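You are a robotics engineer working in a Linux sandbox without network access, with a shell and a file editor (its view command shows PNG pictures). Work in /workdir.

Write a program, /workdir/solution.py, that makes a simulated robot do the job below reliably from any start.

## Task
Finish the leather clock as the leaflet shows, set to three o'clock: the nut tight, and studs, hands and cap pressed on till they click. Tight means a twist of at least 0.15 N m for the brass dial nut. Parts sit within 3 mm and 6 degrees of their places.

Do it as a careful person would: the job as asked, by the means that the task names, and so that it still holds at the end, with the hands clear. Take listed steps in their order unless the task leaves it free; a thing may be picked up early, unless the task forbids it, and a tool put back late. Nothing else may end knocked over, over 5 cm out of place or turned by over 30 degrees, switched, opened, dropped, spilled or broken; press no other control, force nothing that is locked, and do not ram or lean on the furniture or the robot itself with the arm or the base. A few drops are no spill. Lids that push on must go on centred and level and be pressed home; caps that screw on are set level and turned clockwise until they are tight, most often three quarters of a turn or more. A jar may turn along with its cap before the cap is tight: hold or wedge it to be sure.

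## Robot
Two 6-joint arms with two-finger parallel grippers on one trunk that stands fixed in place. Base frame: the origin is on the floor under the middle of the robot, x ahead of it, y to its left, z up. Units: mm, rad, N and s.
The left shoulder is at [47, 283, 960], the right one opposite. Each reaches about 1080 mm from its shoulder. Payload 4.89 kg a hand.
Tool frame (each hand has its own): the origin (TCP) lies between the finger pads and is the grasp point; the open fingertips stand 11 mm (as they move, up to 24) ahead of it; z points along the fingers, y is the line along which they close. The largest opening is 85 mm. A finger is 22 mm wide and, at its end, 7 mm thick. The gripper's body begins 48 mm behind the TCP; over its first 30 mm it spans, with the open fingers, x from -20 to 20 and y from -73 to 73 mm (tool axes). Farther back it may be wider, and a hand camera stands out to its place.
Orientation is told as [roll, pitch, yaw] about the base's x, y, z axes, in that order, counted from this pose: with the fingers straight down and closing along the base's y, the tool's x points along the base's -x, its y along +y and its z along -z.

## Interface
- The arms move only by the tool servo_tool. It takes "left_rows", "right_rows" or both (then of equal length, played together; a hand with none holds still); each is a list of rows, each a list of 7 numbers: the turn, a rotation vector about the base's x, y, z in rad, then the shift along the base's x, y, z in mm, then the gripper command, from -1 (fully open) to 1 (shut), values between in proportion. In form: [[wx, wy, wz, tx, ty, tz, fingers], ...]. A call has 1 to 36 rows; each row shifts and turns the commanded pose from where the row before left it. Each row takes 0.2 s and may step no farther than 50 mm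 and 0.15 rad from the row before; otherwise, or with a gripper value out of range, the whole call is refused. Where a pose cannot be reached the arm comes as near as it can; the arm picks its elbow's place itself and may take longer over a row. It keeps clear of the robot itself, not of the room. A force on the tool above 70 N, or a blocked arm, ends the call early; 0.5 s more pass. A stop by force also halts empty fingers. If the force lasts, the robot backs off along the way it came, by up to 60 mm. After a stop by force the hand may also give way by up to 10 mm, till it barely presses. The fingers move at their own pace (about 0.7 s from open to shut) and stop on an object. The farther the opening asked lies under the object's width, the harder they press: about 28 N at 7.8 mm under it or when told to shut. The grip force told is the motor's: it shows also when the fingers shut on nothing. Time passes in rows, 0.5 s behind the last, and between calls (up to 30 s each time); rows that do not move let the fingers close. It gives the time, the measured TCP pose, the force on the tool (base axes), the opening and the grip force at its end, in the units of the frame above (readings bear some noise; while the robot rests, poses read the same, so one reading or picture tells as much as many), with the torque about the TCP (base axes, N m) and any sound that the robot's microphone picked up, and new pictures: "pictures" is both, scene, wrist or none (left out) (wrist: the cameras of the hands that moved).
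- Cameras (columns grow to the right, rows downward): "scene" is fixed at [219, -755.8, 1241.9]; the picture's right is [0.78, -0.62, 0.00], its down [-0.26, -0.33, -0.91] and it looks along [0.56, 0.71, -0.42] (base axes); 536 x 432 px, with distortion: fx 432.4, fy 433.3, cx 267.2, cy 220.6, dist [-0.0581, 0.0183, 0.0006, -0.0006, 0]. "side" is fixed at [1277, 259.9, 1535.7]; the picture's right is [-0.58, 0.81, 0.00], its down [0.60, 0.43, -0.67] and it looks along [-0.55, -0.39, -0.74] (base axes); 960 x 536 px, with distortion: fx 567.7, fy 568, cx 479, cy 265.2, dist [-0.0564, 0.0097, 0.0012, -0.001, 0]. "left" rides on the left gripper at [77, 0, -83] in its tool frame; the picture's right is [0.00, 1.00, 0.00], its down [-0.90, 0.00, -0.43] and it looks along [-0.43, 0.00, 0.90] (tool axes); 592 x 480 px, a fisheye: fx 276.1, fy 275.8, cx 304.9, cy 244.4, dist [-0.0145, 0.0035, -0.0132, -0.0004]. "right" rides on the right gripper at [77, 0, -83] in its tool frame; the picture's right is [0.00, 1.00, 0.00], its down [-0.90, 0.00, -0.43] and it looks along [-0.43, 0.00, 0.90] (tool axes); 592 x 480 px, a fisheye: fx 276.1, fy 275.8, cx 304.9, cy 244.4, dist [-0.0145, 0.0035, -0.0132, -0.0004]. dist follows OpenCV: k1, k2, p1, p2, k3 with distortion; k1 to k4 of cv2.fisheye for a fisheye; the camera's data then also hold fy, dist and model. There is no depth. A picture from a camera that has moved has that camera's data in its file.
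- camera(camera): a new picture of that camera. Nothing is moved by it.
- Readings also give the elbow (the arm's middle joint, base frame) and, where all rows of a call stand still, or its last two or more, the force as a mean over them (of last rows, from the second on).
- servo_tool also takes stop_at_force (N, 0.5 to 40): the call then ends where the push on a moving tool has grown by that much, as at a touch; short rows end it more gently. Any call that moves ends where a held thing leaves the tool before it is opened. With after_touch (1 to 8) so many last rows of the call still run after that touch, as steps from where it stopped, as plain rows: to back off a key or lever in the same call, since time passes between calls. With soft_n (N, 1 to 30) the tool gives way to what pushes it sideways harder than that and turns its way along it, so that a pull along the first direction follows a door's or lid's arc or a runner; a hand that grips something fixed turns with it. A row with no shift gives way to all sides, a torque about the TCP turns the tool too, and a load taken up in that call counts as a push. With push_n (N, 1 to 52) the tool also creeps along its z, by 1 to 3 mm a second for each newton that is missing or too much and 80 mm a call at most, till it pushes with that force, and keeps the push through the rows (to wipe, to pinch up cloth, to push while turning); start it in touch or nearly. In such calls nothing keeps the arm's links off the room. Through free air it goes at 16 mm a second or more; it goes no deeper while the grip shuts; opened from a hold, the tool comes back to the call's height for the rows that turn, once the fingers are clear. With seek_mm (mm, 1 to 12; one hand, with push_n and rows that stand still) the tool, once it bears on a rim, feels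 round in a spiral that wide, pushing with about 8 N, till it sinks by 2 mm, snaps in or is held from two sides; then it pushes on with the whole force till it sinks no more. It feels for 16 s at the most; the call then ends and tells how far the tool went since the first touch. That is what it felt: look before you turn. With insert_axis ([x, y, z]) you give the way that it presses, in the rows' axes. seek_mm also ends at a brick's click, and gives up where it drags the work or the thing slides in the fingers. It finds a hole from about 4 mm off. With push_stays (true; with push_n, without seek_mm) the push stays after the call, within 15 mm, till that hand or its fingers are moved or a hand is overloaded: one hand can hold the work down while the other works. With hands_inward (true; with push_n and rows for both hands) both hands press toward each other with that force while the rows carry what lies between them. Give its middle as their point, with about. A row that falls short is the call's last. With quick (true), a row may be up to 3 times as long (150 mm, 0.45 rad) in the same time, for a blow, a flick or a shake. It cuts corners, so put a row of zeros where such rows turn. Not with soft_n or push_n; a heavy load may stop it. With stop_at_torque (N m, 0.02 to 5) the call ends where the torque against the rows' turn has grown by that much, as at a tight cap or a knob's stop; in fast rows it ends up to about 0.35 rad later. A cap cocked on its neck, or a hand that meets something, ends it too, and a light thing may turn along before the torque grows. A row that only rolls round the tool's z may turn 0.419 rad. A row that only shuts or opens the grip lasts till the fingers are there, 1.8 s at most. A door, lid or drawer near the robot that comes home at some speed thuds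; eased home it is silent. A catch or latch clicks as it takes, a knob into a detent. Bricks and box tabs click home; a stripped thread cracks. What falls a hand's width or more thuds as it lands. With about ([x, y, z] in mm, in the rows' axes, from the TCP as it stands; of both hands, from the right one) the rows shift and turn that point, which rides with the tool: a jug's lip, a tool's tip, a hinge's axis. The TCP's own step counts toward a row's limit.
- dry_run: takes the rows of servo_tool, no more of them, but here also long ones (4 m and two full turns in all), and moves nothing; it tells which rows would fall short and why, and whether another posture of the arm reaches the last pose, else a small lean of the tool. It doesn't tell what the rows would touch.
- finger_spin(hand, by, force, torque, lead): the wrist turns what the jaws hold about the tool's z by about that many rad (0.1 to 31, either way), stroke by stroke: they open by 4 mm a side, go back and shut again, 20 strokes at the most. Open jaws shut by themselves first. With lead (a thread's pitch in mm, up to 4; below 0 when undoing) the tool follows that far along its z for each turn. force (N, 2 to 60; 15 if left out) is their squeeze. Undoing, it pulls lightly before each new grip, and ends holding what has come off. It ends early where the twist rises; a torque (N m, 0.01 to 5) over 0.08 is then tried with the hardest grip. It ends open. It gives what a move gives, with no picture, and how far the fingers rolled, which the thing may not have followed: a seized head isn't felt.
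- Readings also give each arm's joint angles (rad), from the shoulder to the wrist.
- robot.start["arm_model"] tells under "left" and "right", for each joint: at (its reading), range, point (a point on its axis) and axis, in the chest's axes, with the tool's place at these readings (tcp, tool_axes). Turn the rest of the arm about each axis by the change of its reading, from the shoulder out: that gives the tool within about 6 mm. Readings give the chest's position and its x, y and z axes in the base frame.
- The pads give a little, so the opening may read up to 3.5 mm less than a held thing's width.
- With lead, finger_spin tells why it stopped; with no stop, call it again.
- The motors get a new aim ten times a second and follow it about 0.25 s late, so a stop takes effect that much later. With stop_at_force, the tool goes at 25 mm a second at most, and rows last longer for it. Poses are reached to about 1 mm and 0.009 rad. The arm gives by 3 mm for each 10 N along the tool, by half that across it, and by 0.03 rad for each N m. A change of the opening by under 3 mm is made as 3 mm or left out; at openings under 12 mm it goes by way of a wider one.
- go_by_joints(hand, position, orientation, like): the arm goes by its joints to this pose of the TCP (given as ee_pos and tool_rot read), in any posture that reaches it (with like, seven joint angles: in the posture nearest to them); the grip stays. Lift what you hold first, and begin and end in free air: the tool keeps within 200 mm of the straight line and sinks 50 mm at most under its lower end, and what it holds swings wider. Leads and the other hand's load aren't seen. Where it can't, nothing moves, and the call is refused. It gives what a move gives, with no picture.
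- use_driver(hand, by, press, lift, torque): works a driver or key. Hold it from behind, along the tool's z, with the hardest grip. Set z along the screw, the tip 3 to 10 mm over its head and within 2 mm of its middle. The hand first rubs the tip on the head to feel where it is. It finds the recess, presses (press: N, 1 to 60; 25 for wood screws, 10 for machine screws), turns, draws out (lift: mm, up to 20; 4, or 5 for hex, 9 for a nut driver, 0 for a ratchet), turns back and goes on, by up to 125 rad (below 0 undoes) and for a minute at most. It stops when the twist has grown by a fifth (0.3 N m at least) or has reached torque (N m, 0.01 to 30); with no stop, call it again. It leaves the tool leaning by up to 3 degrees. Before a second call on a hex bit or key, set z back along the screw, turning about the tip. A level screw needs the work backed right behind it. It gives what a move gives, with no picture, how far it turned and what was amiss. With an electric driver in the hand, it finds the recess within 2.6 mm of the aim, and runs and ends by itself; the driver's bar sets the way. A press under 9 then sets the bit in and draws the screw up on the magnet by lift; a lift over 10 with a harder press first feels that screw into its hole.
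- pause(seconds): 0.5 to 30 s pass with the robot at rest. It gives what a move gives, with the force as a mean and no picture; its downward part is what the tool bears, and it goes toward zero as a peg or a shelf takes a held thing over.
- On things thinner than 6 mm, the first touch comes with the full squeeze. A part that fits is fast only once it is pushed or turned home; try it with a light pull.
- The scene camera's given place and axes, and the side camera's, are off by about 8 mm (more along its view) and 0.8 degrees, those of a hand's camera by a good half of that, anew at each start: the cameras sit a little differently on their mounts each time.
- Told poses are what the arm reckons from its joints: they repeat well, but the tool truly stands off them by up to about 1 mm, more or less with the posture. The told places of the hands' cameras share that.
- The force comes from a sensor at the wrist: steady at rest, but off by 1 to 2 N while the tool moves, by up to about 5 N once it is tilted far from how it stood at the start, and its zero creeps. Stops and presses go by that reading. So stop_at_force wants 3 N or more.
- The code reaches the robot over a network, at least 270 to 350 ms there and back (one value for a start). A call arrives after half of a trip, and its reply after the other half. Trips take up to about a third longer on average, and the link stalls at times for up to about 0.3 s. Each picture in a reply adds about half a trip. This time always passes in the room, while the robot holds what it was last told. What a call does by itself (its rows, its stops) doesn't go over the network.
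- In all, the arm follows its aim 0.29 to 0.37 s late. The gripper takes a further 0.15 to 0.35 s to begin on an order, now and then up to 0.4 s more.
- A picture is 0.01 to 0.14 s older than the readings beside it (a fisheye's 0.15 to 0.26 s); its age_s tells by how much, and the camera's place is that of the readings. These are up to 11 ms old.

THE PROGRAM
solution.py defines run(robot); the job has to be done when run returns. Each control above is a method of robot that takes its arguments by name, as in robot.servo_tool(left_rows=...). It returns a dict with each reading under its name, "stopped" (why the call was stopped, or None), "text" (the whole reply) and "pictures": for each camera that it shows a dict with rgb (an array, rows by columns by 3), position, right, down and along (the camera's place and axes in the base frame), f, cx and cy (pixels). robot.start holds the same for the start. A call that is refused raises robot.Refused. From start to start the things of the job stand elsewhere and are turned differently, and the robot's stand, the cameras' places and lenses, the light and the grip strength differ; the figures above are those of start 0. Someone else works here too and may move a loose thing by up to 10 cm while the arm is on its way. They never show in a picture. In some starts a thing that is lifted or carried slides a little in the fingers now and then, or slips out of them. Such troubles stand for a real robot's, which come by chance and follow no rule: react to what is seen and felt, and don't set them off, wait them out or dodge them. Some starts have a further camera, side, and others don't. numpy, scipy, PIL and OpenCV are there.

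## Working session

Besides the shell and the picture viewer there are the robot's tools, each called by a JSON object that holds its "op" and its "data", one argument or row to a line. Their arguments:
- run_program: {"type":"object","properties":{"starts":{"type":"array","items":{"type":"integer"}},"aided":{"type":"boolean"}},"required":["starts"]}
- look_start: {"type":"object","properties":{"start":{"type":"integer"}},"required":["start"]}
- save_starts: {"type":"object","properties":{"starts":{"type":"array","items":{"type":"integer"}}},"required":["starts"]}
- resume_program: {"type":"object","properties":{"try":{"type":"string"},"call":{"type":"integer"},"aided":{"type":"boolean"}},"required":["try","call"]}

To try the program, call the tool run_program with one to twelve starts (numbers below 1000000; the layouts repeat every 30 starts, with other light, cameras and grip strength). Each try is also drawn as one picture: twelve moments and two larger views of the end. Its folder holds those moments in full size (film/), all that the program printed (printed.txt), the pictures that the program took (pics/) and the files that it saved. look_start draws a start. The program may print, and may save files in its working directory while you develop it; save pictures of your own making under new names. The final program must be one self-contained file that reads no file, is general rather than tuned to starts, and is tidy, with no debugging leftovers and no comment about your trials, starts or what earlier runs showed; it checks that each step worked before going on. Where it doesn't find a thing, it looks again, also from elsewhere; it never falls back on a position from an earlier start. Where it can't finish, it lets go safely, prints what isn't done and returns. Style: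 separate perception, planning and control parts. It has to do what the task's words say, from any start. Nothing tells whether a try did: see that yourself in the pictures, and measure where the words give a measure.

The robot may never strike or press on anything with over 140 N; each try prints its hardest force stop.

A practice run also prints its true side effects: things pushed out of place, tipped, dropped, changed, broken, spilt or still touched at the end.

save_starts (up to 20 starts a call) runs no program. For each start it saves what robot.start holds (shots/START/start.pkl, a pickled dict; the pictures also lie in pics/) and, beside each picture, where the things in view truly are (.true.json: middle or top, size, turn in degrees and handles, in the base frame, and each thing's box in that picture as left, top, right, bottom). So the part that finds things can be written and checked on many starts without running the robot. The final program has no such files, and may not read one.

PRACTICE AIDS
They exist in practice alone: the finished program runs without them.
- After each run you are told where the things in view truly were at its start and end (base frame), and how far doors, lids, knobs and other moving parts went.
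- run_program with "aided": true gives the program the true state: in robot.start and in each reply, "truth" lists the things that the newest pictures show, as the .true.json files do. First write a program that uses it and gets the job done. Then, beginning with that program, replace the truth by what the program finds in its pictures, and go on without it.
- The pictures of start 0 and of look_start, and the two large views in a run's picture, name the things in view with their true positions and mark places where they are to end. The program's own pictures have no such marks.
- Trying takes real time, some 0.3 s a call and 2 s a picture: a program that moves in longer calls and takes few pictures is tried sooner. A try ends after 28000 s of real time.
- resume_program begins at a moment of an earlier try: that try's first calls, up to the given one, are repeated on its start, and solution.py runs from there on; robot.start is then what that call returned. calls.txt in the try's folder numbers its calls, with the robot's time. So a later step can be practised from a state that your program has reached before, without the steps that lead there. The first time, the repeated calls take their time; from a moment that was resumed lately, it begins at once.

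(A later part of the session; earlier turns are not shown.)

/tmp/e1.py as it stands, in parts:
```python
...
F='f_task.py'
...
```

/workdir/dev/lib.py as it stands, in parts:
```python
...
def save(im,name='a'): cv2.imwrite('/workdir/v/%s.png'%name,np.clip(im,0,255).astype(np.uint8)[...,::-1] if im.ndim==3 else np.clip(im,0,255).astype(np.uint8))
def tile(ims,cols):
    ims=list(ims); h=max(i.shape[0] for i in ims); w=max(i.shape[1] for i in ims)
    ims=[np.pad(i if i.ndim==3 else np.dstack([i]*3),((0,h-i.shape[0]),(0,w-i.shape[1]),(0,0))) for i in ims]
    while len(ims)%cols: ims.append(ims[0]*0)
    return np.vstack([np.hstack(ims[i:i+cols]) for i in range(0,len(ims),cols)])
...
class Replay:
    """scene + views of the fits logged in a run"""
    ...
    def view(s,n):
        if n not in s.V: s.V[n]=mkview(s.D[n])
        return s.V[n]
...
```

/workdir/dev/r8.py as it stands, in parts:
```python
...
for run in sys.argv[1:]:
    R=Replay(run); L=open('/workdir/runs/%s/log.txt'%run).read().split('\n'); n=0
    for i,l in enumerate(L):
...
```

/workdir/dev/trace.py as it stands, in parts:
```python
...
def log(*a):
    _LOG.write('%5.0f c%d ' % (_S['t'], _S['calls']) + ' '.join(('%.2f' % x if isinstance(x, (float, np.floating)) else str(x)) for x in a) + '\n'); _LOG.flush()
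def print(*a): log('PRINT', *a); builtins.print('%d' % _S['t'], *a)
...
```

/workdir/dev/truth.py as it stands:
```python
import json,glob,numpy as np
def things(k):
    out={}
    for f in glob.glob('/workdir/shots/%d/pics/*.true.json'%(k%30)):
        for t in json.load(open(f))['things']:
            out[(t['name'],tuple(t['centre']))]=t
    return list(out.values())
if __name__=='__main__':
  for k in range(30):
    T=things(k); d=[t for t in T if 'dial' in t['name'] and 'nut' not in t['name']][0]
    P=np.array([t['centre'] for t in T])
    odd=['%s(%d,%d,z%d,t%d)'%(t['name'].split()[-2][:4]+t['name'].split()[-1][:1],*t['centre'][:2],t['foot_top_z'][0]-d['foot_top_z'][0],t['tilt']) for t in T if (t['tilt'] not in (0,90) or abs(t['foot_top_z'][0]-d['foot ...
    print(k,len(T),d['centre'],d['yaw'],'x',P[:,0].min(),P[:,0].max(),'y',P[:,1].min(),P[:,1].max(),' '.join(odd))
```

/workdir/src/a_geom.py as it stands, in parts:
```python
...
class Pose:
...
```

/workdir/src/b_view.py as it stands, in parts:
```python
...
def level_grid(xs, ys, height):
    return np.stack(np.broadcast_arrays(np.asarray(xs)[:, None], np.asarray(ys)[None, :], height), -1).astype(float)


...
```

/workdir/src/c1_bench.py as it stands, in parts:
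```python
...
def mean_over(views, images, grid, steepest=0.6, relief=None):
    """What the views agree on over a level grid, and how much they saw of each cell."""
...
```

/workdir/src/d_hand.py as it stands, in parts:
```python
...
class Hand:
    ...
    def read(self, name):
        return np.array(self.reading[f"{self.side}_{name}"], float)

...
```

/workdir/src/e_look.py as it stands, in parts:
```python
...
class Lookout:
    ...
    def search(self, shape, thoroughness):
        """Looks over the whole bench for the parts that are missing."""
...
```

```bash
cd /workdir; tail -5 runs/023_start1/log.txt; tail -3 runs/023_start1/printed.txt; ls runs/023_start1; dmesg 2>/dev/null | tail -3; grep -n -A28 "SEAT minute" runs/023_start12/log.txt | cut -c1-170; grep "turn error" runs/023_start12/log.txt | head -12
```

```text
 1281 c525    heard snap
 1281 c525     follow 22 err [ 0.7 -0.1 20.5] tool [ -0.7   0.3 -20.5] dF [-1.3  0.7  2.9] STOP
 1282 c526   pushed 22 height -0.79
 1282 c526 SEAT round stud at 10 o'clock real 1510
 1298 c532   fit round stud [774.5 190.7 752.1] tilt 90 b-53 fill 0.72 merit 108 moved 3.3 truth d[-0.1 -0.9 -0.1] tilt 90 v135
calls.txt
film
film.png
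log.txt
pics
printed.txt
solution.py
286: 2030 c803 SEAT minute hand real 2483
287- 2042 c809   fit minute hand [ 739.  -450.   747.2] tilt 0 b0 fill 1.06 merit 599 moved 0.4  v175
288- 2042 c809   move right cost 1.12 risk 1.03 el 85 lean 4 w 15.00 23.00 seat 
289- 2050 c812   last look [ 0.5 -0.1  0. ] offset [ 0.8 -1.2 -0.3] v176
290- 2061 c817   held [ 3.3 -0.  26.4] vs plan [-0.  0. -0.] w 14.70
291- 2074 c822   in at [ 0.4 -0.4  2.2] tool [ 0.5  0.2 -0. ] gap 1.50 pecks 0 w 14.70 v177
292- 2094 c830    heard snap
293- 2094 c830     follow 22 err [ 0.2 -0.1 21.5] tool [ -0.2  -0.2 -21.5] dF [-0.5 -0.5  2.6] STOP
294- 2095 c831   pushed 22 height 0.13
295- 2103 c835   turn error 4.50 v180
296- 2129 c847   turn error 4.50 v183
297- 2156 c859   turn error 5.00 v186
298- 2182 c871   turn error 4.50 v189
299- 2201 c879 PRINT minute hand: it does not point where it should; trying again
300- 2204 c881   find_dial [ 862.8 -122.9  773. ] 180.37 v191
301- 2215 c887     follow 6 err [-0.   0.8  8.1] tool [-0.2  0.8 -8.1] dF [-0.2  0.1  0.8] STOP
302- 2217 c888   pushed 6 height 0.07
303- 2217 c888   sits_in True
304- 2227 c893     follow 22 err [ 0.2 -0.1 21.4] tool [ -0.2  -0.2 -21.4] dF [-1.3 -0.4  3.6] STOP
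305- 2228 c894   pushed 22 height 0.11
306- 2239 c899     follow 26 err [-0.1 -0.  24.7] tool [  0.1   0.  -24.7] dF [-0.3  0.   3.4] STOP
307- 2241 c900   pushed 26 height 0.07
308- 2249 c904   turn error 4.50 v196
309- 2275 c916   turn error 5.00 v199
310- 2302 c928   turn error 5.00 v202
311- 2329 c940   turn error 5.00 v205
312- 2347 c948 PRINT minute hand: it does not point where it should; trying again
313- 2349 c950   find_dial [ 862.9 -122.9  773. ] 180.29 v207
314- 2361 c956     follow 6 err [0.2 0.1 8.2] tool [-0.2  0.1 -8.2] dF [0.2 0.7 0.4] STOP
 2030 c803   turn error -0.50 v172
 2103 c835   turn error 4.50 v180
 2129 c847   turn error 4.50 v183
 2156 c859   turn error 5.00 v186
 2182 c871   turn error 4.50 v189
 2249 c904   turn error 4.50 v196
 2275 c916   turn error 5.00 v199
 2302 c928   turn error 5.00 v202
 2329 c940   turn error 5.00 v205
 2393 c973   turn error 4.50 v212
 2420 c985   turn error 5.00 v215
 2446 c997   turn error 5.00 v218
```

```bash
cd /workdir; sed -n '/SEAT round stud at 10/,$p' runs/023_start4/log.txt | cut -c1-190 | head -70; cat dev/lib.py; cat dev/sv.py
```

```text
 2192 c900 SEAT round stud at 10 o'clock real 2449
 2203 c906   fit round stud [ 556.4 -264.1  741.7] tilt 139 b1 fill 0.23 merit 4 moved 10.7 truth d[194.2 205.1  30.3] tilt 0 v311
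 2213 c912   found 1 v314
 2213 c912       round stud [ 492.9 -448.1  742.5] tilt 124 b-148 fill 1.03 merit 60 truth d[367.3 -62.6   7.2] tilt 90
 2237 c918   fit round stud [ 558.  -400.8  742. ] tilt 137 b-32 fill 0.27 merit 5 moved 10.4 truth d[ 307.3 -109.7    7.1] tilt 90 v317
 2246 c924   found 1 v320
 2246 c924       round stud [ 560.8 -229.8  742.4] tilt 90 b113 fill 0.72 merit 45 truth d[185.5 174.5  32.6] tilt 0
 2274 c931   fit round stud [ 542.6 -216.4  743.2] tilt 126 b4 fill 0.52 merit 9 moved 22.6 truth d[208.6 157.7  29.4] tilt 0 v323
 2274 c931 PRINT round stud at 10 o'clock: no hand can get at it; trying again
 2282 c933   find_dial [ 820.8 -104.2  772.6] 178.77 v324
 2306 c939     follow  err [1.6 0.8 0.4] tool [ 1.2  1.  -0.9] dF [ 0.9 -2.  -0.2] 
 2306 c940   fit round stud [ 523.  -206.5  743.4] tilt 125 b-11 fill 0.45 merit 4 moved 22.0 truth d[228.2 146.8  29.3] tilt 0 v327
 2316 c946   found 1 v330
 2316 c946       round stud [698.5 -83.2 760. ] tilt 104 b55 fill 1.87 merit 35 truth d[51.7 27.4 14. ] tilt 0
 2338 c953   fit round stud [709.2 -94.  782.9] tilt 49 b128 fill -0.03 merit 0 moved 27.5 truth d[36.9 37.4 -5.3] tilt 0 v333
 2349 c959   found 1 v336
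 2349 c959       round stud [ 554.2 -165.5  743.4] tilt 124 b171 fill 1.20 merit 58 truth d[190.6 107.   29.3] tilt 0
 2374 c965   fit round stud [ 558.7 -158.3  742.7] tilt 137 b25 fill 0.43 merit 5 moved 8.6 truth d[191.7 100.4  29.3] tilt 0 v339
 2383 c971   found 1 v342
 2383 c971       round stud [ 488.9 -374.4  742.4] tilt 115 b-128 fill 1.19 merit 52 truth d[ 371.8 -137.4    7.8] tilt 90
 2403 c977   fit round stud [ 501.2 -375.   742.6] tilt 123 b-126 fill 0.46 merit 11 moved 12.3 truth d[ 359.8 -136.7    7.2] tilt 90 v345
 2403 c977   move left cost 8.69 risk 1.33 el 76 lean 119 w 16 24.00 rest [715.7 180.  751.2] tilt 90 
 2416 c980 PRINT round stud at 10 o'clock: the round stud is no longer where it was; trying again
 2420 c982   find_dial [ 820.7 -103.9  772.6] 178.67 v347
 2438 c985     follow  err [-1.   5.4 -3. ] tool [-5.4  2.3  2.1] dF [0.5 0.7 0. ] 
 2440 c987     follow  err [-14.1 -50.3 -32.1] tool [50.3 25.9 23.6] dF [-0.3 -0.1 -0.2] 
 2440 c988   fit round stud [ 474.4 -445.2  738.8] tilt 62 b-33 fill 0.11 merit 0 moved 19.1 truth d[391.6 -65.8  15. ] tilt 90 v350
 2443 c989     follow  err [ 40.3  -8.3 -54.2] tool [  6.5 -13.3  66.5] dF [0.  0.2 0.5] 
 2449 c994   found 1 v353
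 2449 c994       round stud [ 492.7 -608.5  743.1] tilt 123 b-152 fill 1.08 merit 31 truth d[367.3  97.9   6.7] tilt 90
 2475 c1001   fit round stud [ 505.4 -599.1  743. ] tilt 130 b-166 fill 0.52 merit 14 moved 15.8 truth d[354.6  89.4   6.4] tilt 90 v356
 2475 c1001   move right cost 5.09 risk 2.82 el 29 lean 70 w 16 24.00 rest [ 662.3 -471.1  749.5] tilt 49 
 2494 c1005 PRINT round stud at 10 o'clock: the round stud is no longer where it was; trying again
 2499 c1007   find_dial [ 820.1 -104.1  772.6] 178.52 v358
 2518 c1013   fit round stud [ 480.8 -606.3  743.3] tilt 128 b-4 fill -0.71 merit 0 moved 25.6 truth d[385.3  97.1   6.2] tilt 90 v361
 2529 c1019   found 1 v364
 2529 c1019       round stud [ 556.9 -486.1  742.5] tilt 129 b42 fill 0.99 merit 104 truth d[308.4 -20.8   7. ] tilt 90
 2544 c1025   fit round stud [ 559.9 -492.4  741.7] tilt 138 b25 fill 0.23 merit 3 moved 7.0 truth d[305.5 -15.5   7.3] tilt 90 v367
 2555 c1031   found 1 v370
 2555 c1031       round stud [ 512.6 -364.   743. ] tilt 134 b-169 fill 0.69 merit 37 truth d[ 347.6 -145.5    6.2] tilt 90
 2575 c1037   fit round stud [ 512.4 -366.3  742.6] tilt 102 b-134 fill 0.25 merit 0 moved 14.2 truth d[ 347.9 -145.5    8.6] tilt 90 v373
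 2585 c1043   found 1 v376
 2585 c1043       round stud [ 491.1 -601.9  742.8] tilt 121 b-42 fill 0.56 merit 21 truth d[374.3  90.6   7.1] tilt 90
 2598 c1049   fit round stud [ 542.8 -364.2  743.2] tilt 120 b-153 fill 0.62 merit 20 moved 30.2 truth d[ 317.1 -146.4    6.8] tilt 90 v379
 2598 c1049   move right cost 5.28 risk 5.23 el 79 lean 122 w 18.00 26.00 rest [ 672.5 -426.2  756.2] tilt 120 
 2608 c1052 PRINT round stud at 10 o'clock: the round stud is no longer where it was; trying again
 2612 c1054   find_dial [ 820.3 -104.4  772.6] 178.46 v381
 2627 c1060   fit round stud [ 540.  -368.1  742.2] tilt 121 b-177 fill 0.43 merit 11 moved 4.9 truth d[ 319.6 -141.1    7.7] tilt 90 v384
 2637 c1066   found 1 v387
 2637 c1066       round stud [ 578.6 -569.1  742.3] tilt 90 b-12 fill 1.09 merit 74 truth d[288.3  59.3   9.7] tilt 90
 2658 c1072   fit round stud [ 575.6 -585.4  743.8] tilt 122 b118 fill -0.04 merit 0 moved 16.6 truth d[285.8  79.3   6. ] tilt 90 v390
 2667 c1078   found 1 v393
 2667 c1078       round stud [ 516.  -483.1  742.9] tilt 124 b114 fill 0.75 merit 42 truth d[345.6 -22.9   6.8] tilt 90
 2691 c1084   fit round stud [ 525.1 -470.8  742. ] tilt 137 b-3 fill 0.26 merit 5 moved 15.4 truth d[340.6 -38.4   7.1] tilt 90 v396
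 2700 c1090   found 1 v399
 2700 c1090       round stud [ 548.9 -258.4  744.4] tilt 49 b104 fill 1.25 merit 137 truth d[198.3 202.3  33.2] tilt 0
 2718 c1096   fit round stud [ 560.4 -261.5  743.1] tilt 128 b113 fill -0.31 merit 0 moved 11.9 truth d[186.4 205.4  29.4] tilt 0 v402
 2727 c1102   found 1 v405
 2727 c1102       round stud [561.1 -61.7 744.4] tilt 49 b96 fill 1.05 merit 143 truth d[186.6   5.7  33.2] tilt 0
 2743 c1108   fit round stud [557.5 -66.3 741.9] tilt 140 b-7 fill 0.43 merit 15 moved 6.4 truth d[193.   7.  30.] tilt 0 v408
 2753 c1114   found 1 v411
 2753 c1114       round stud [ 567.9 -343.2  742.9] tilt 127 b-147 fill 0.79 merit 76 truth d[291.4 161.5  29.7] tilt 0
 2775 c1120   fit round stud [ 557.9 -325.5  745.2] tilt 108 b-89 fill 0.28 merit 2 moved 20.4 truth d[190.1 262.7  28.5] tilt 0 v414
 2785 c1126   found 1 v417
 2785 c1126       round stud [ 549.  -533.9  743. ] tilt 124 b-39 fill 0.82 merit 31 truth d[316.5  22.8   6.8] tilt 90
 2806 c1132   fit round stud [ 553.6 -543.3  742.1] tilt 137 b-6 fill 0.15 merit 1 moved 10.5 truth d[312.  34.   7.] tilt 90 v420
 2817 c1138   found 1 v423
 2817 c1138       round stud [ 561.7 -314.2  742.8] tilt 106 b120 fill 0.86 merit 58 truth d[184.4 258.5  31.1] tilt 0
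 2836 c1144   fit round stud [ 483.8 -614.7  743.6] tilt 122 b91 fill 0.39 merit 8 moved 14.8 truth d[379.1 109.1   6.3] tilt 90 v426
 2847 c1150   found 1 v429
import pickle,glob,os,time,sys
for _f in sorted(glob.glob('/workdir/src/[abc]*_*.py')): exec(compile(open(_f).read(),_f,'exec'))
sys.path.insert(0,'/workdir/dev')
from truth import things
np.set_printoptions(precision=2,suppress=True,linewidth=170)
IDENT=Pose(np.zeros(3),np.eye(3))
def save(im,name='a'): cv2.imwrite('/workdir/v/%s.png'%name,np.clip(im,0,255).astype(np.uint8)[...,::-1] if im.ndim==3 else np.clip(im,0,255).astype(np.uint8))
def tile(ims,cols):
    ims=list(ims); h=max(i.shape[0] for i in ims); w=max(i.shape[1] for i in ims)
    ims=[np.pad(i if i.ndim==3 else np.dstack([i]*3),((0,h-i.shape[0]),(0,w-i.shape[1]),(0,0))) for i in ims]
    while len(ims)%cols: ims.append(ims[0]*0)
    return np.vstack([np.hstack(ims[i:i+cols]) for i in range(0,len(ims),cols)])
def mosaic0(views,xs,ys,z,p=8):
    G=level_grid(xs,ys,z); num=0;den=1e-12
    for v in views:
        c,ok=v.sample(G); d=v.pose.p-G; w=ok*(d[...,2]/np.linalg.norm(d,axis=-1))**p/(d[...,2]/200)**4
        num=num+c*w[...,None]; den=den+w
    return num/den[...,None]
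KS=[1,2,3,5,7,9,11,13,14,15,17,22,26,27,28]
def closeups(D):
    out={}
    for d in D:
        if d['tag']=='close': out.setdefault(tuple(d['thing']['centre']),[]).append(d)
    res=[]
    for c,ds in out.items():
        t0=ds[0]['thing']; t=min([t for t in ds[1]['truth'] if t['name']==t0['name']] or [t0],key=lambda t:np.linalg.norm(np.array(t['centre'])-c))
        res.append((t,[d['view'] for d in ds]))
    return res
def crop(v,c,half=22,s=3):
    c=np.array(c,float); R=frame(c-v.pose.p,np.array([0,-1.,0])); a=np.arange(-half,half,1/s)
    return v.sample(c+a[None,:,None]*R[:,0]+a[:,None,None]*R[:,1])[0]
def get(k):
    D,cal=pickle.load(open('/workdir/dev/cache%d.pkl'%k,'rb'))
    cal={s:(Pose(*cal[s][:2]),cal[s][2]) for s in SIDES}
    for d in D: d['view']=View(d['pic'],d['width'],cal[d['side']][0])
    for s in SIDES:
        t=mat_tint([d['view'] for d in D if d['side']==s and d['tag']=='cal'],cal[s][1])
        for d in D:
            if d['side']==s: d['view'].tint=t
    return D,cal
NAMES={'round silver stud':ROUND,'black pyramid stud':PYRAMID,'short hour hand':HOUR_HAND,'leather rosette':ROSETTE,'brass dial nut':NUT,'turquoise stud':TURQUOISE}
def scene(k):
    D,cal=get(k); V=[d['view'] for d in D if d['tag']=='survey']
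    B=Bench(find_mat(V,cal['left'][1][2]-30),V)
    return D,cal,V,B
def true_dial(d):
    t=[t for t in d['truth'] if t['name']=='leather clock dial']
    if not t: return None
    a=np.radians(t[0]['yaw']+90); return Dial(np.r_[t[0]['centre'][:2],773.4]-11*heading(a),a)
def bbox_centre(p):
    s=p.shape; return p.pose.apply((s.points.min(0)+s.points.max(0))/2)
def overlay(v,part,c,half=22,s=3):
    c=np.array(c,float); R=frame(c-v.pose.p,np.array([0,-1.,0])); im=np.ascontiguousarray(crop(v,c,half,s))
    P=part.points; n=part.shape.normals@part.pose.R.T; ray=P-v.pose.p
    q=(v.pose.p+ray*(((c-v.pose.p)@R[:,2])/(ray@R[:,2]))[:,None]-c)@R[:,:2]; q=((q+half)*s).astype(np.float32)
    z=part.shape.points[:,2]; x=part.shape.points[:,0]
    for m,col in (((z>=0)&(x<=part.shape.radius+.1),(255,0,0)),(z<0,(0,0,255)),(x>part.shape.radius+.1,(0,0,255))):
        if m.any(): cv2.polylines(im,[np.round(cv2.convexHull(q[m])).astype(np.int32)],True,col,1)
    return im
def run_views(r):
    out=[]
    for d in pickle.load(open('/workdir/runs/%s/views.pkl'%r,'rb')):
        out.append(d)
    return out
def mkview(d):
    p,R=d['told']; pic=dict(rgb=cv2.imdecode(d['jpg'],1),f=d['f'][0],fy=d['f'][1],cx=d['c'][0],cy=d['c'][1],dist=d['dist'],position=p,right=R[:,0],down=R[:,1],along=R[:,2])
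    return View(pic,d['width'],Pose(*d['mount']),d['tint'])
class Replay:
    """scene + views of the fits logged in a run"""
    def __init__(s,run):
        s.D=run_views(run); s.F,s.maps=pickle.load(open('/workdir/runs/%s/fits.pkl'%run,'rb')); s.V={}
    def view(s,n):
        if n not in s.V: s.V[n]=mkview(s.D[n])
        return s.V[n]
    def part(s,t): return Part([x for x in SHAPES if x.name==t[0]][0],Pose(t[1],t[2]),fill=t[3],trust=t[4])
    def at(s,vlast):
        """the fit whose log line says v<vlast>"""
        return [f for f in s.F if f['views'] and f['views'][-1]==vlast-1 and f['leeway']>5][0]
    def scene(s,f):
        st=f['state']; B=Bench.__new__(Bench); B.pose=Pose(*st['mat']); B.level=B.pose.p[2]; B.table=B.level-MAT_THICKNESS; B.table_edge=st['edge']
        B.ground=Relief(np.repeat((B.table*(Relief.XS>=B.table_edge))[:,None],len(Relief.YS),1))
        for block in (MAT,RAIL)+BOARDS: B.ground.add_flat(B.pose.apply(corners_of(block)))
        B.clutter,B.sheets=[cv2.resize(m.astype(np.float32),None,fx=2,fy=2,interpolation=0) for m in s.maps]
        d=Dial(*st['dial']); d.fitted=[([x for x in SHAPES if x.name==n][0],Pose(p,R)) for n,p,R in st['fitted']]
        sc=Scene(B,d); sc.loose=[s.part(t) for t in st['loose']]
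        me=[p for p in sc.loose if np.allclose(p.pose.p,f['part'][1])]
        return sc,(me[0] if me else s.part(f['part'])),[s.view(n) for n in f['views']]
def dp(p): return '%s %s tilt %d x%s score %.0f fill %.2f merit %.0f'%(p.shape.name,p.middle,np.degrees(p.tilt),p.pose.R[:,0],p.score,p.fill,p.merit)
# sv.py RUN n n n ... : tile of views (numbers as in the log, 1-based)
exec(open('/workdir/dev/lib.py').read())
ims=[];D=None
for a in sys.argv[1:]:
    if '_' in a: D=run_views(a); continue
    im=cv2.imdecode(D[int(a)-1]['jpg'],1)[20:420,40:560].copy(); cv2.putText(im,a,(5,20),0,.6,(255,255,0),2); ims.append(im)
im=tile(ims,min(3,len(ims)) if len(ims)!=4 else 2)
save(im if im.shape[1]<1100 else cv2.resize(im,None,fx=.75,fy=.75,interpolation=cv2.INTER_AREA))
```

```bash
cd /workdir; head -14 runs/023_start4/log.txt | cut -c1-190; grep -E "fit round" runs/023_start4/log.txt | head -24| cut -c1-150; grep -E "found|PRINT|^ *[0-9]+ c[0-9]+ {7}round" runs/023_start4/log.txt | head -24 | cut -c1-150; cat src/c1_bench.py
```

```text
   37 c14     follow  err [-0.8  1.3  1.6] tool [ 0.8  1.3 -1.6] dF [ 0.1  0.4 -0.2] 
  158 c79   find_dial [ 819.7 -104.2  772.6] 178.71 v38
  158 c79   found 17 v38
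  158 c79 KNOWN 17 dial [ 819.7 -104.2  772.6] 178.71 mat [ 617.5 -141.6  742.6] -1.94 edge 482.53 real 333
  158 c79 SEAT turquoise stud at 12 o'clock real 333
  200 c85   fit turquoise stud [ 557.8 -392.4  745.1] tilt 115 b-1 fill 0.50 merit 4 moved 21.6 truth d[200.8 434.3   8.2] tilt 0 v41
  210 c91   found 1 v44
  210 c91       turquoise stud [ 511.6 -230.4  743.8] tilt 128 b179 fill 0.73 merit 79 truth d[240.2 272.4   8.7] tilt 0
  226 c97   fit turquoise stud [ 496.2 -215.7  743.2] tilt 135 b-174 fill 0.17 merit 2 moved 21.4 truth d[256.  257.4   8.9] tilt 0 v47
  235 c103   found 1 v50
  235 c103       turquoise stud [ 500.2 -497.7  744.4] tilt 110 b-113 fill 0.78 merit 34 truth d[253.3 536.2   9.2] tilt 0
  255 c109   fit turquoise stud [ 513.  -483.7  742.8] tilt 133 b4 fill 0.32 merit 15 moved 19.0 truth d[244.9 525.9   9.4] tilt 0 v53
  265 c115   found 1 v56
  265 c115       turquoise stud [ 527.2 -345.4  743.9] tilt 127 b21 fill 0.54 merit 41 truth d[230.8 388.6   8.7] tilt 0
 1409 c601   fit round stud [ 649.3 -366.4  750.9] tilt 90 b159 fill 0.83 merit 121 moved 1.0 truth d[ 1.  -1.2  1.1] tilt 90 v246
 1462 c620   fit round stud [ 724.6 -474.   752.9] tilt 49 b-62 fill 1.00 merit 113 moved 2.2 truth d[ 1.8 -0.7  0.7] tilt 51 v250
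 1536 c648   fit round stud [685.4 145.4 750.9] tilt 90 b88 fill 0.97 merit 146 moved 0.5 truth d[ 0.7 -0.4  1.1] tilt 90 v256
 1584 c666   fit round stud [656.8 140.1 752.9] tilt 49 b26 fill 1.03 merit 120 moved 2.2 truth d[0.9 0.2 0.7] tilt 50 v260
 1649 c694   fit round stud [739.1 178.4 750.9] tilt 90 b9 fill 0.95 merit 140 moved 0.5 truth d[ 0.8 -0.7  1.1] tilt 90 v266
 1702 c714   fit round stud [ 672.1 -233.4  752.9] tilt 49 b-5 fill 0.97 merit 110 moved 2.4 truth d[ 1.9 -1.9  0.7] tilt 50 v270
 1779 c742   fit round stud [936.8 166.  750.9] tilt 90 b-54 fill 0.88 merit 128 moved 0.2 truth d[ 0.5 -0.2  1.1] tilt 90 v276
 1826 c758   fit round stud [692.1 216.3 750.9] tilt 90 b-147 fill 0.98 merit 145 moved 0.8 truth d[ 0.5 -0.4  1.1] tilt 90 v281
 1883 c777   fit round stud [ 671.5 -231.4  752.9] tilt 49 b-31 fill 0.98 merit 109 moved 3.6 truth d[ 2.1 -1.2  0.7] tilt 50 v285
 1957 c807   fit round stud [936.8 165.9 750.9] tilt 90 b-54 fill 0.91 merit 132 moved 0.1 truth d[ 0.5 -0.2  1.1] tilt 90 v291
 2028 c829   fit round stud [ 672.7 -232.9  752.9] tilt 49 b7 fill 1.02 merit 115 moved 1.9 truth d[ 1.4 -0.7  0.7] tilt 50 v295
 2097 c858   fit round stud [ 654.2 -454.2  750.8] tilt 90 b2 fill 0.82 merit 122 moved 0.4 truth d[ 1.8 -0.6  1.2] tilt 90 v301
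 2141 c877   fit round stud [ 666.2 -472.9  752.9] tilt 49 b29 fill 1.04 merit 114 moved 0.5 truth d[ 1.4 -0.5  0.7] tilt 50 v305
 2203 c906   fit round stud [ 556.4 -264.1  741.7] tilt 139 b1 fill 0.23 merit 4 moved 10.7 truth d[194.2 205.1  30.3] tilt 0 v311
 2237 c918   fit round stud [ 558.  -400.8  742. ] tilt 137 b-32 fill 0.27 merit 5 moved 10.4 truth d[ 307.3 -109.7    7.1] tilt 90 v317
 2274 c931   fit round stud [ 542.6 -216.4  743.2] tilt 126 b4 fill 0.52 merit 9 moved 22.6 truth d[208.6 157.7  29.4] tilt 0 v323
 2306 c940   fit round stud [ 523.  -206.5  743.4] tilt 125 b-11 fill 0.45 merit 4 moved 22.0 truth d[228.2 146.8  29.3] tilt 0 v327
 2338 c953   fit round stud [709.2 -94.  782.9] tilt 49 b128 fill -0.03 merit 0 moved 27.5 truth d[36.9 37.4 -5.3] tilt 0 v333
 2374 c965   fit round stud [ 558.7 -158.3  742.7] tilt 137 b25 fill 0.43 merit 5 moved 8.6 truth d[191.7 100.4  29.3] tilt 0 v339
 2403 c977   fit round stud [ 501.2 -375.   742.6] tilt 123 b-126 fill 0.46 merit 11 moved 12.3 truth d[ 359.8 -136.7    7.2] tilt 90 v345
 2440 c988   fit round stud [ 474.4 -445.2  738.8] tilt 62 b-33 fill 0.11 merit 0 moved 19.1 truth d[391.6 -65.8  15. ] tilt 90 v350
 2475 c1001   fit round stud [ 505.4 -599.1  743. ] tilt 130 b-166 fill 0.52 merit 14 moved 15.8 truth d[354.6  89.4   6.4] tilt 90 v356
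 2518 c1013   fit round stud [ 480.8 -606.3  743.3] tilt 128 b-4 fill -0.71 merit 0 moved 25.6 truth d[385.3  97.1   6.2] tilt 90 v361
 2544 c1025   fit round stud [ 559.9 -492.4  741.7] tilt 138 b25 fill 0.23 merit 3 moved 7.0 truth d[305.5 -15.5   7.3] tilt 90 v367
  158 c79   found 17 v38
  210 c91   found 1 v44
  235 c103   found 1 v50
  265 c115   found 1 v56
  296 c127   found 1 v62
  325 c139   found 1 v68
  348 c151   found 1 v74
  377 c163   found 1 v80
  401 c175   found 1 v86
  440 c188   found 1 v92
  463 c200   found 1 v98
  498 c213   found 1 v104
  524 c225   found 1 v110
  551 c237   found 1 v116
  579 c249   found 1 v122
  610 c261   found 1 v128
  639 c273   found 1 v134
  672 c285   found 1 v140
  698 c297   found 1 v146
  724 c309   found 1 v152
  755 c321   found 1 v158
  782 c333   found 1 v164
  812 c345   found 1 v170
  838 c357   found 1 v176


MAT_DEPTH, MAT_HALF, MAT_THICKNESS = 350.0, 370.0, 8.5
MAT = (0, 342.5, -MAT_HALF, MAT_HALF, 0)
RAIL = (342.5, MAT_DEPTH, -MAT_HALF, MAT_HALF, 26)
BOARDS = ((180, 285.5, 160, 310, 12.5), (180, 285.5, -310, -160, 12.5))
BOARD_HOLES = level_grid((205, 260), (-285, -235, -185, 185, 235, 285), 4).reshape(-1, 3)
LABEL = (8, 35.5, -75, 75, 0)
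TAB = (105, 137, -12, 12, 10 - DIAL_HEIGHT)
SHAFT_HEIGHT, NUT_PITCH = 40.0, 1.0
WOOD_WARMTH = 0.58
SILVER, BLACK, BRASS, RED, TEAL = range(5)


def corners_of(block):
    near, far, right, left, top = block
    return np.array([(near, right, top), (far, right, top), (far, left, top), (near, left, top)], float)


class Relief:
    """Heights over the work area, one cell a millimetre."""
    XS, YS = np.arange(300.0, 1250), np.arange(-800.0, 800)
    CORNER = np.array([XS[0], YS[0]])

    def __init__(self, heights):
        self.heights = np.array(heights, np.float32)

    def cells(self, points):
        return (np.clip(points[..., 0] - (self.XS[0] - 0.5), 0, len(self.XS) - 1).astype(np.int32),
                np.clip(points[..., 1] - (self.YS[0] - 0.5), 0, len(self.YS) - 1).astype(np.int32))

    def at(self, points):
        return self.heights[self.cells(points)]

    def add_flat(self, corners):
        inside = cv2.fillConvexPoly(np.zeros(self.heights.shape, np.uint8),
                                    np.round(8 * (corners[:, :2] - self.CORNER)[:, ::-1]).astype(np.int32), 1, shift=3)
        np.maximum(self.heights, inside * np.float32(corners[0, 2]), out=self.heights)

    def add_points(self, points):
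        for offset in level_grid((-0.5, 0.5), (-0.5, 0.5), 0).reshape(-1, 3):
            np.maximum.at(self.heights, self.cells(points + offset), points[:, 2].astype(np.float32))

    def grown(self, margin):
        return Relief((cv2.dilate if margin > 0 else cv2.erode)(self.heights, disc(abs(margin))))

    def hides(self, points, eye):
        """Which points of a level grid are hidden from the eye, or seen against the floor."""
        slant = ((eye - points) / (eye[2] - points[..., 2:])).astype(np.float32)
        hidden = self.at(points - 10 * slant) < points[..., 2] - 100
        for rise in (1, 5, 10, 15, 20, 26, 33):
            hidden |= self.at(points + rise * slant) > points[..., 2] + rise
        return hidden


def chroma(rgb):
    """How warm and how pink a colour is, whatever its brightness."""
    red, green, blue = np.moveaxis(np.log(rgb + 8), -1, 0)
    return np.stack([red - blue, red + blue - 2 * green], -1)


def surroundings(image, low, high):
    """The median of each pixel's wide neighbourhood, held between two values."""
    return low + cv2.medianBlur((255 * ramp(image, low, high)).astype(np.uint8), 61) * np.float32((high - low) / 255)


def mat_tint(views, dial_centre):
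    """The chroma that one camera gives to the mat around the dial."""
    ring = dial_centre - DIAL_HEIGHT * UP + np.arange(125, 160, 3)[:, None, None] * heading(np.arange(0, 6.28, 0.05))
    colours = np.concatenate([rgb[seen] for rgb, seen in (view.sample(ring) for view in views)])
    tints = chroma(colours[colours.max(1) <= max(245, np.percentile(colours.max(1), 15))])
    return np.median(tints[tints[:, 0] < np.percentile(tints[:, 0], 20) + 0.15], 0).astype(np.float32)


def mean_over(views, images, grid, steepest=0.6, relief=None):
    """What the views agree on over a level grid, and how much they saw of each cell."""
    total, weight = 0.0, 1e-3
    for view, image in zip(views, images):
        values, seen = view.sample(grid, image)
        share = seen * ramp(unit(view.pose.p - grid)[..., 2], steepest, 1)
        if relief:
            share *= ~relief.hides(grid, view.pose.p)
        total, weight = total + np.atleast_3d(values) * share[..., None], weight + share
    return (total / weight[..., None]).astype(np.float32), weight


def find_mat(views, level):
    """The pose of the middle of the mat's front edge, or None."""
    xs, ys = np.arange(450.0, 1150, 2), np.arange(-750.0, 750, 2)
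    green = (ramp(chroma(view.rgb)[..., 0] - view.tint[0], WOOD_WARMTH, 0) for view in views)
    green = mean_over(views, green, level_grid(xs, ys, level))[0][..., 0]
    _, labels, stats, _ = cv2.connectedComponentsWithStats(cv2.morphologyEx((green > 0.6).astype(np.uint8), cv2.MORPH_OPEN, disc(2)))
    if len(stats) < 2:
        return None
    middle, _, angle = cv2.minAreaRect(np.argwhere(labels == 1 + stats[1:, 4].argmax()).astype(np.float32))
    t = np.linspace(-1, 1, 100)
    rims = [np.c_[np.r_[0 * t - out, 170 + 160 * t, 170 + 160 * t],
                  np.r_[360 * t, 0 * t + MAT_HALF + out, 0 * t - MAT_HALF - out], np.zeros(300)] for out in (3, -3)]

    def contrast(x, image):
        cells = (Pose([x[0], x[1], 0], about(2, x[2] / 300)).apply(rims)[..., :2] - [xs[0], ys[0]]) / 2
        outside, inside = map_coordinates(image, np.moveaxis(cells, -1, 0), order=1).mean(1)
        return outside - inside

    angle = wrap(np.radians(angle), np.pi / 2)
    x = np.r_[[xs[0], ys[0]] + 2 * np.array(middle) - MAT[1] / 2 * heading(angle)[:2], 300 * angle]
    for sigma in (6, 2, 0.8):
        fit = minimize(contrast, x, (blur(green, sigma),), "Nelder-Mead",
                       options={"initial_simplex": x + 2 * sigma * np.eye(4, 3), "xatol": 0.05})
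        x = fit.x
    return Pose([x[0], x[1], level], about(2, x[2] / 300)) if fit.fun < -0.45 else None


class Bench:
    """The table and the mat with its rail and boards: all that stays where it is."""

    def __init__(self, pose, views):
        self.pose, self.level, self.table = pose, pose.p[2], pose.p[2] - MAT_THICKNESS
        xs = pose.p[0] + np.arange(-160.0, -8)
        grid = level_grid(xs, pose.p[1] + np.arange(-400.0, 400, 4), self.table)
        light = np.median(mean_over(views, (np.log(view.rgb[..., 0] + 8) for view in views), grid)[0][..., 0], 1)
        self.table_edge = xs[2 + np.argmax(light[4:] - light[:-4])]
        self.ground = Relief(np.repeat((self.table * (Relief.XS >= self.table_edge))[:, None], len(Relief.YS), 1))
        for block in (MAT, RAIL) + BOARDS:
            self.ground.add_flat(pose.apply(corners_of(block)))
        self.clutter = self.sheets = np.zeros_like(self.ground.heights)

    def beyond_mat(self, points):
        """How far points lie outside the mat."""
        local = self.pose.inverse().apply(points)
        return np.linalg.norm(np.maximum(np.abs(local[..., :2] - [MAT_DEPTH / 2, 0]) - [MAT_DEPTH / 2, MAT_HALF], 0), axis=-1)

    def covers(self, view, block, margin):
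        inside = view.covered_by(self.pose.apply(corners_of(block)))
        return (cv2.dilate if margin > 0 else cv2.erode)(inside, disc(abs(margin))) > 0

    def materials(self, view):
        """For each pixel, how much it looks like each of the parts' materials and unlike the bench."""
        return view.reading("bench", self.read_materials)

    def read_materials(self, view):
        rgb = blur(view.rgb, 0.7)
        warm, pink = np.moveaxis(chroma(rgb) - view.tint, -1, 0)
        shade = (rgb[..., 0] + 4) / (surroundings(rgb[..., 0], 0, 255) + 4)
        on_mat = self.covers(view, MAT, 4) & ~self.covers(view, BOARDS[0], -3) & ~self.covers(view, BOARDS[1], -3)
        grey = ramp(warm, surroundings(np.where(on_mat, 1, warm), 0.3, WOOD_WARMTH) - 0.06, 0.1)
        neutral = np.where(on_mat, np.minimum(ramp(pink - surroundings(pink, 0, 0.1), 0.005, 0.11), 1.5 * grey), grey)
        label = self.covers(view, LABEL, 2) & (view.clear > 0)
        if label.any():
            paper = np.median(warm[label])
            dimmed = ramp(rgb[label, 1], 240, 190) * (np.median(rgb[label, 0]) > 250)
            neutral[label] = np.maximum(ramp(warm[label], paper - 0.02, paper - 0.13), dimmed) * ramp(pink[label], 0, 0.08)
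        neutral *= ramp(pink, 0.4, 0.28) * ramp(pink, -0.2, -0.05)
        dark = ramp(shade, 0.8, 0.45) * np.maximum(ramp(warm, 0.55, 0.35) * ramp(pink, -0.2, 0.03), ramp(shade, 0.5, 0.3))
        glint = ramp(rgb.min(-1), 190, 222) * ramp(shade, 1.02, 1.1) * ~label
        return np.dstack([
            neutral * ramp(shade, 0.4, 0.65), np.maximum(dark, 0.6 * neutral),
            np.maximum(ramp(pink, -0.04, -0.24) * ramp(warm, 0.1, 0.35), 0.8 * glint), ramp(pink, 0.2, 0.5) * ramp(warm, 0.1, 0.3),
            ramp(warm, -0.1, -0.5) * ramp(pink, 0, -0.2)])
```

View /workdir/runs/023_start4/film.png

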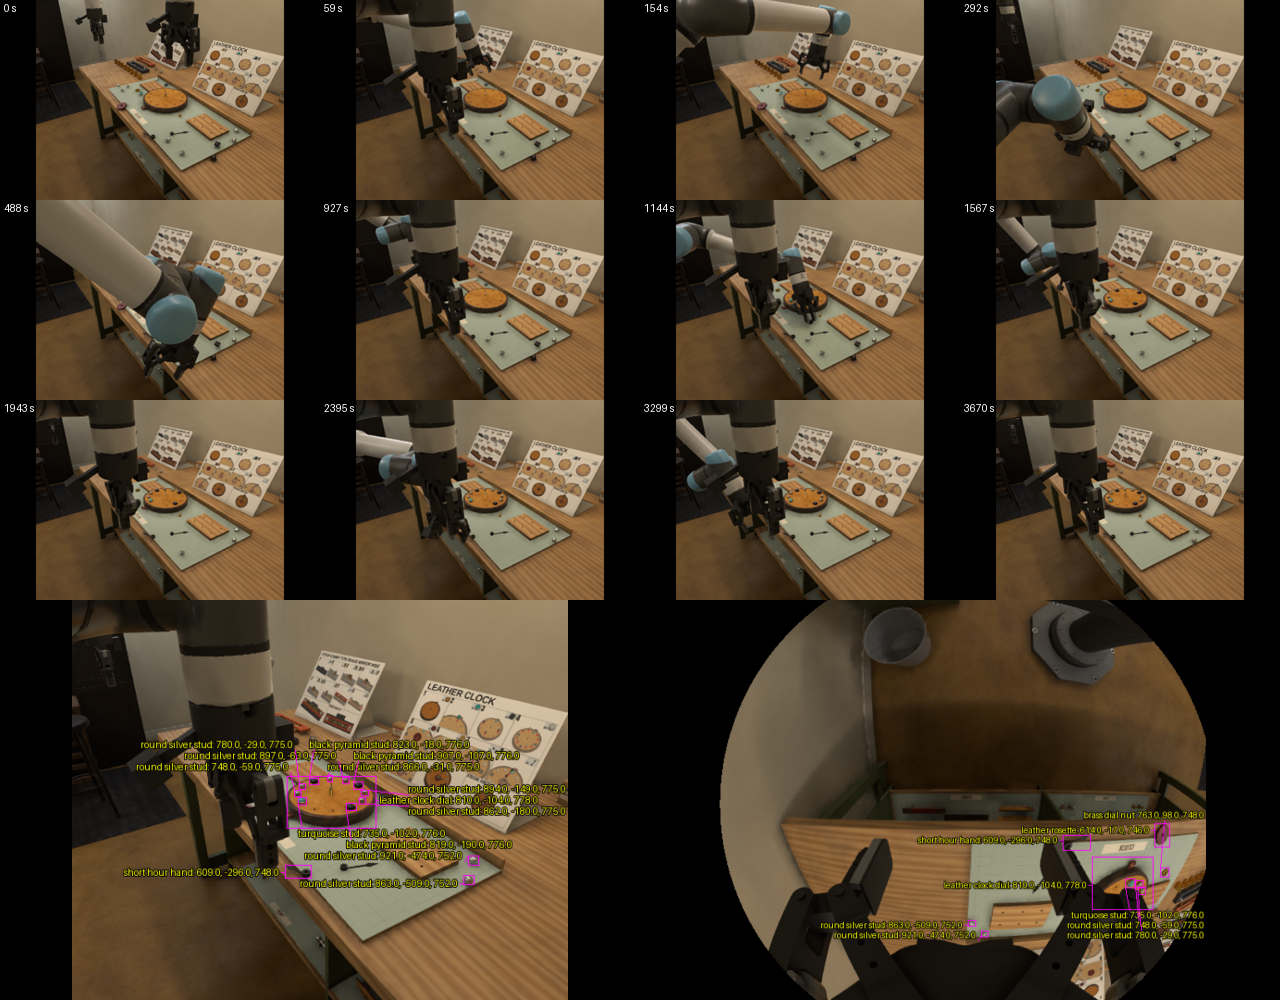

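```bash
cd /workdir; grep -h "KNOWN" runs/02[0-3]_*/log.txt /dev/null -H | sed 's/runs.//; s/.log.txt:.*mat/ mat/' | awk '{gsub(/\[/,""); print $1, $3, $(NF-2)-$3}' | tr '\n' ';'; cat > dev/te.py <<'EOF'
exec(open('/workdir/dev/lib.py').read())
import re
ims=[]
for run in sys.argv[1:]:
    R=Replay(run); st=R.F[0]['state']; mat=Pose(*st['mat'])
    n=int(re.search(r'find_dial.* v(\d+)',open('/workdir/runs/%s/log.txt'%run).read()).group(1))
    V=[R.view(i) for i in range(n-26,n-2)]
    xs=mat.p[0]+np.arange(-170.,30,1.5); g=level_grid(xs,mat.p[1]+np.arange(-450.,450,3),mat.p[2]-8.5)
    im=mean_over(V,[v.rgb for v in V],g)[0]
    im=np.ascontiguousarray(im); k=int((st['edge']-xs[0])/1.5); im[k,:20]=(255,0,0); cv2.putText(im,run,(25,15),0,.4,(255,255,0),1)
    ims.append(im)
save(tile(ims,4))
EOF
ls runs/02[0-3]_*/fits.pkl | cut -d/ -f2 | tr '\n' ' '; python dev/te.py $(ls runs/02[1-3]_*/fits.pkl | cut -d/ -f2 | grep -v "022_start22") 2>&1 | tail -3
```

```text
020_start8 619.2 -619.2;021_start18 614.7 -29.01;021_start26 620.9 -36.97;021_start27 625. -39;021_start5 615. -29;021_start8 619.3 -33.96;022_start1 645.4 -60;022_start18 614.6 -29;022_start28 623.1 -37.04;023_start0 625. -39.01;023_start1 645.4 -59.98;023_start11 644.6 -59.96;023_start12 647.2 -60.98;023_start19 623. -38;023_start2 638.6 -53.01;023_start4 617.5 -134.97;023_start7 630.5 -44.96;021_start1 021_start18 021_start26 021_start27 021_start5 021_start8 022_start1 022_start18 022_start28 023_start0 023_start11 023_start12 023_start19 023_start2 023_start4 023_start7     R=Replay(run); st=R.F[0]['state']; mat=Pose(*st['mat'])
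                      ~~~^^^
IndexError: list index out of range
```

```bash
cd /workdir; python dev/te.py 021_start18 021_start26 021_start27 021_start5 021_start8 022_start1 022_start28 023_start0 023_start11 023_start12 023_start19 023_start2 023_start4 023_start7 2>&1 | tail -3
```

```text
(no output)
```

View /workdir/v/a.png

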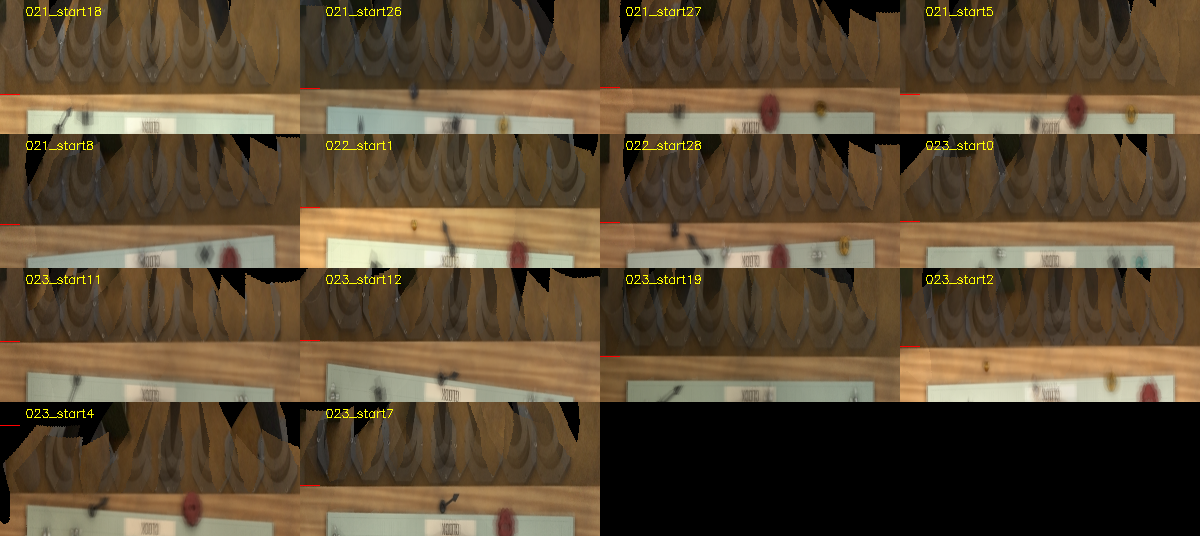

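```bash
cd /workdir; for d in runs/0*/; do [ -f $d/log.txt ] && grep -q "turn error" $d/log.txt && echo $d $(grep "turn error" $d/log.txt | head -6 | awk '{print $5}'); done; sed -n 836,850p runs/023_start12/calls.txt | cut -c1-220; python dev/sv.py 023_start12 176 177 179 180 181 183
```

```text
runs/021_start18/ 1.00
runs/021_start26/ -2.00
runs/021_start27/ -2.00
runs/021_start5/ 0.50
runs/021_start8/ 0.00 -1.50
runs/022_start18/ -1.00 0.00
runs/022_start28/ 0.00 -1.00
runs/023_start0/ 1.50 -0.50 1.00 -0.50
runs/023_start11/ 0.50 -0.50 0.00 -0.50
runs/023_start12/ -0.50 4.50 4.50 5.00 4.50 4.50
runs/023_start19/ 0.00 -0.50 0.00 -0.50
runs/023_start2/ -0.50 -1.00 0.00 -1.00
runs/023_start7/ 0.00 -2.50 0.00 -2.50
836 2108.5 s servo_tool
837 2109.9 s servo_tool
838 2110.2 s camera
839 2114.0 s servo_tool
840 2115.6 s servo_tool
841 2118.7 s servo_tool
842 2120.1 s servo_tool
843 2122.0 s servo_tool
844 2124.4 s servo_tool
845 2124.7 s camera
846 2129.3 s servo_tool
847 2129.7 s camera
848 2134.3 s servo_tool
849 2135.7 s servo_tool
850 2136.0 s camera
```

View /workdir/v/a.png

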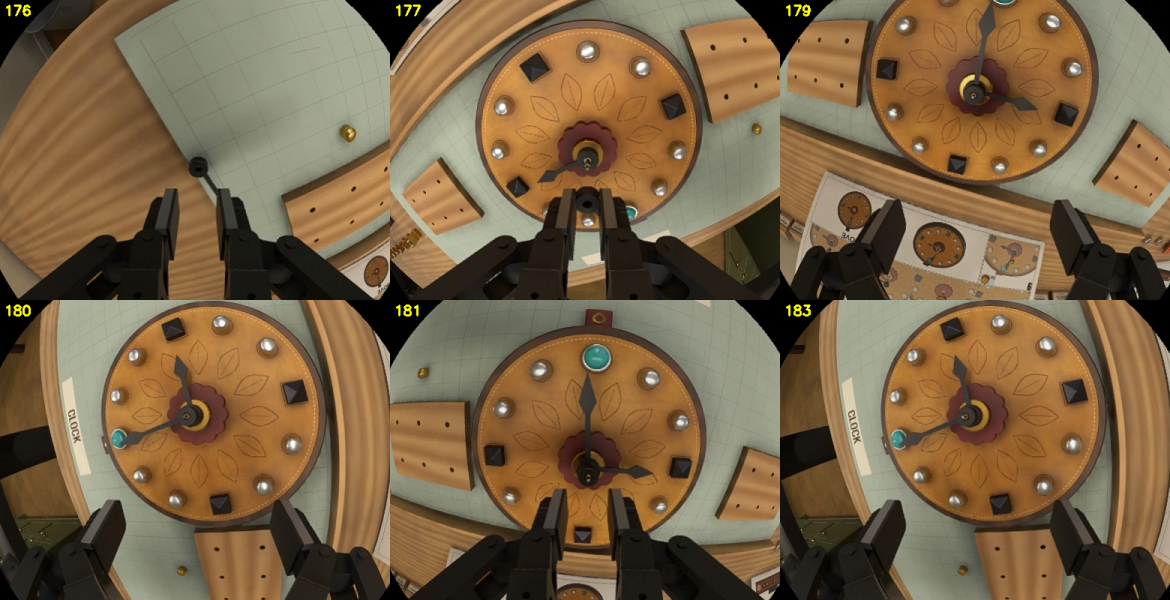

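```bash
cd /workdir; grep "find_dial" runs/023_start12/log.txt | awk '{print $1,$5,$6,$8}' | tr '\n' ';'; cp solution.py /tmp/sol_dev.py; cat > solution.py <<'EOF'
import numpy as np
def run(robot):
    s=robot.start; side='right'
    print(s['right_ee_pos'],s['right_width'],s['left_ee_pos'],s['left_width'],s['right_moment'])
    for k in range(8):
        r=robot.servo_tool(right_rows=[[0,0,-0.05,0,0,0,1],[0]*6+[1],[0]*6+[1]])
        d=[t for t in r['truth'] if 'dial' in t['name'] and 'nut' not in t['name']] if r.get('truth') else None
        print(k,r['right_tool_rot'],r['right_moment'],r['right_force'],r.get('heard'))
    r=robot.servo_tool(right_rows=[[0]*6+[0.3]])
    r=robot.servo_tool(right_rows=[[0,0,0,0,0,20,0.3]]*3,pictures='wrist')
EOF
```

```text
156 864.7 -124.9 ];459 863. -123.6 ];1947 862.6 -123. ];2204 862.8 -122.9 ];2349 862.9 -122.9 ];2494 863. -122.7 ];2645 863. -122.4 ];2792 863.2 -122.3 ];2942 863.3 -121.9 ];3089 863.4 -121.6 ];3234 863.6 -121.6 ];3382 863.7 -121.4 ];3527 863.6 -120.8 ];3677 863.9 -120.7 ];3824 864.1 -120.7 ];3968 864.1 -120.9 ];4112 864.4 -120.9 ];4259 864.5 -120.8 ];4405 864.5 -120.9 ];
```

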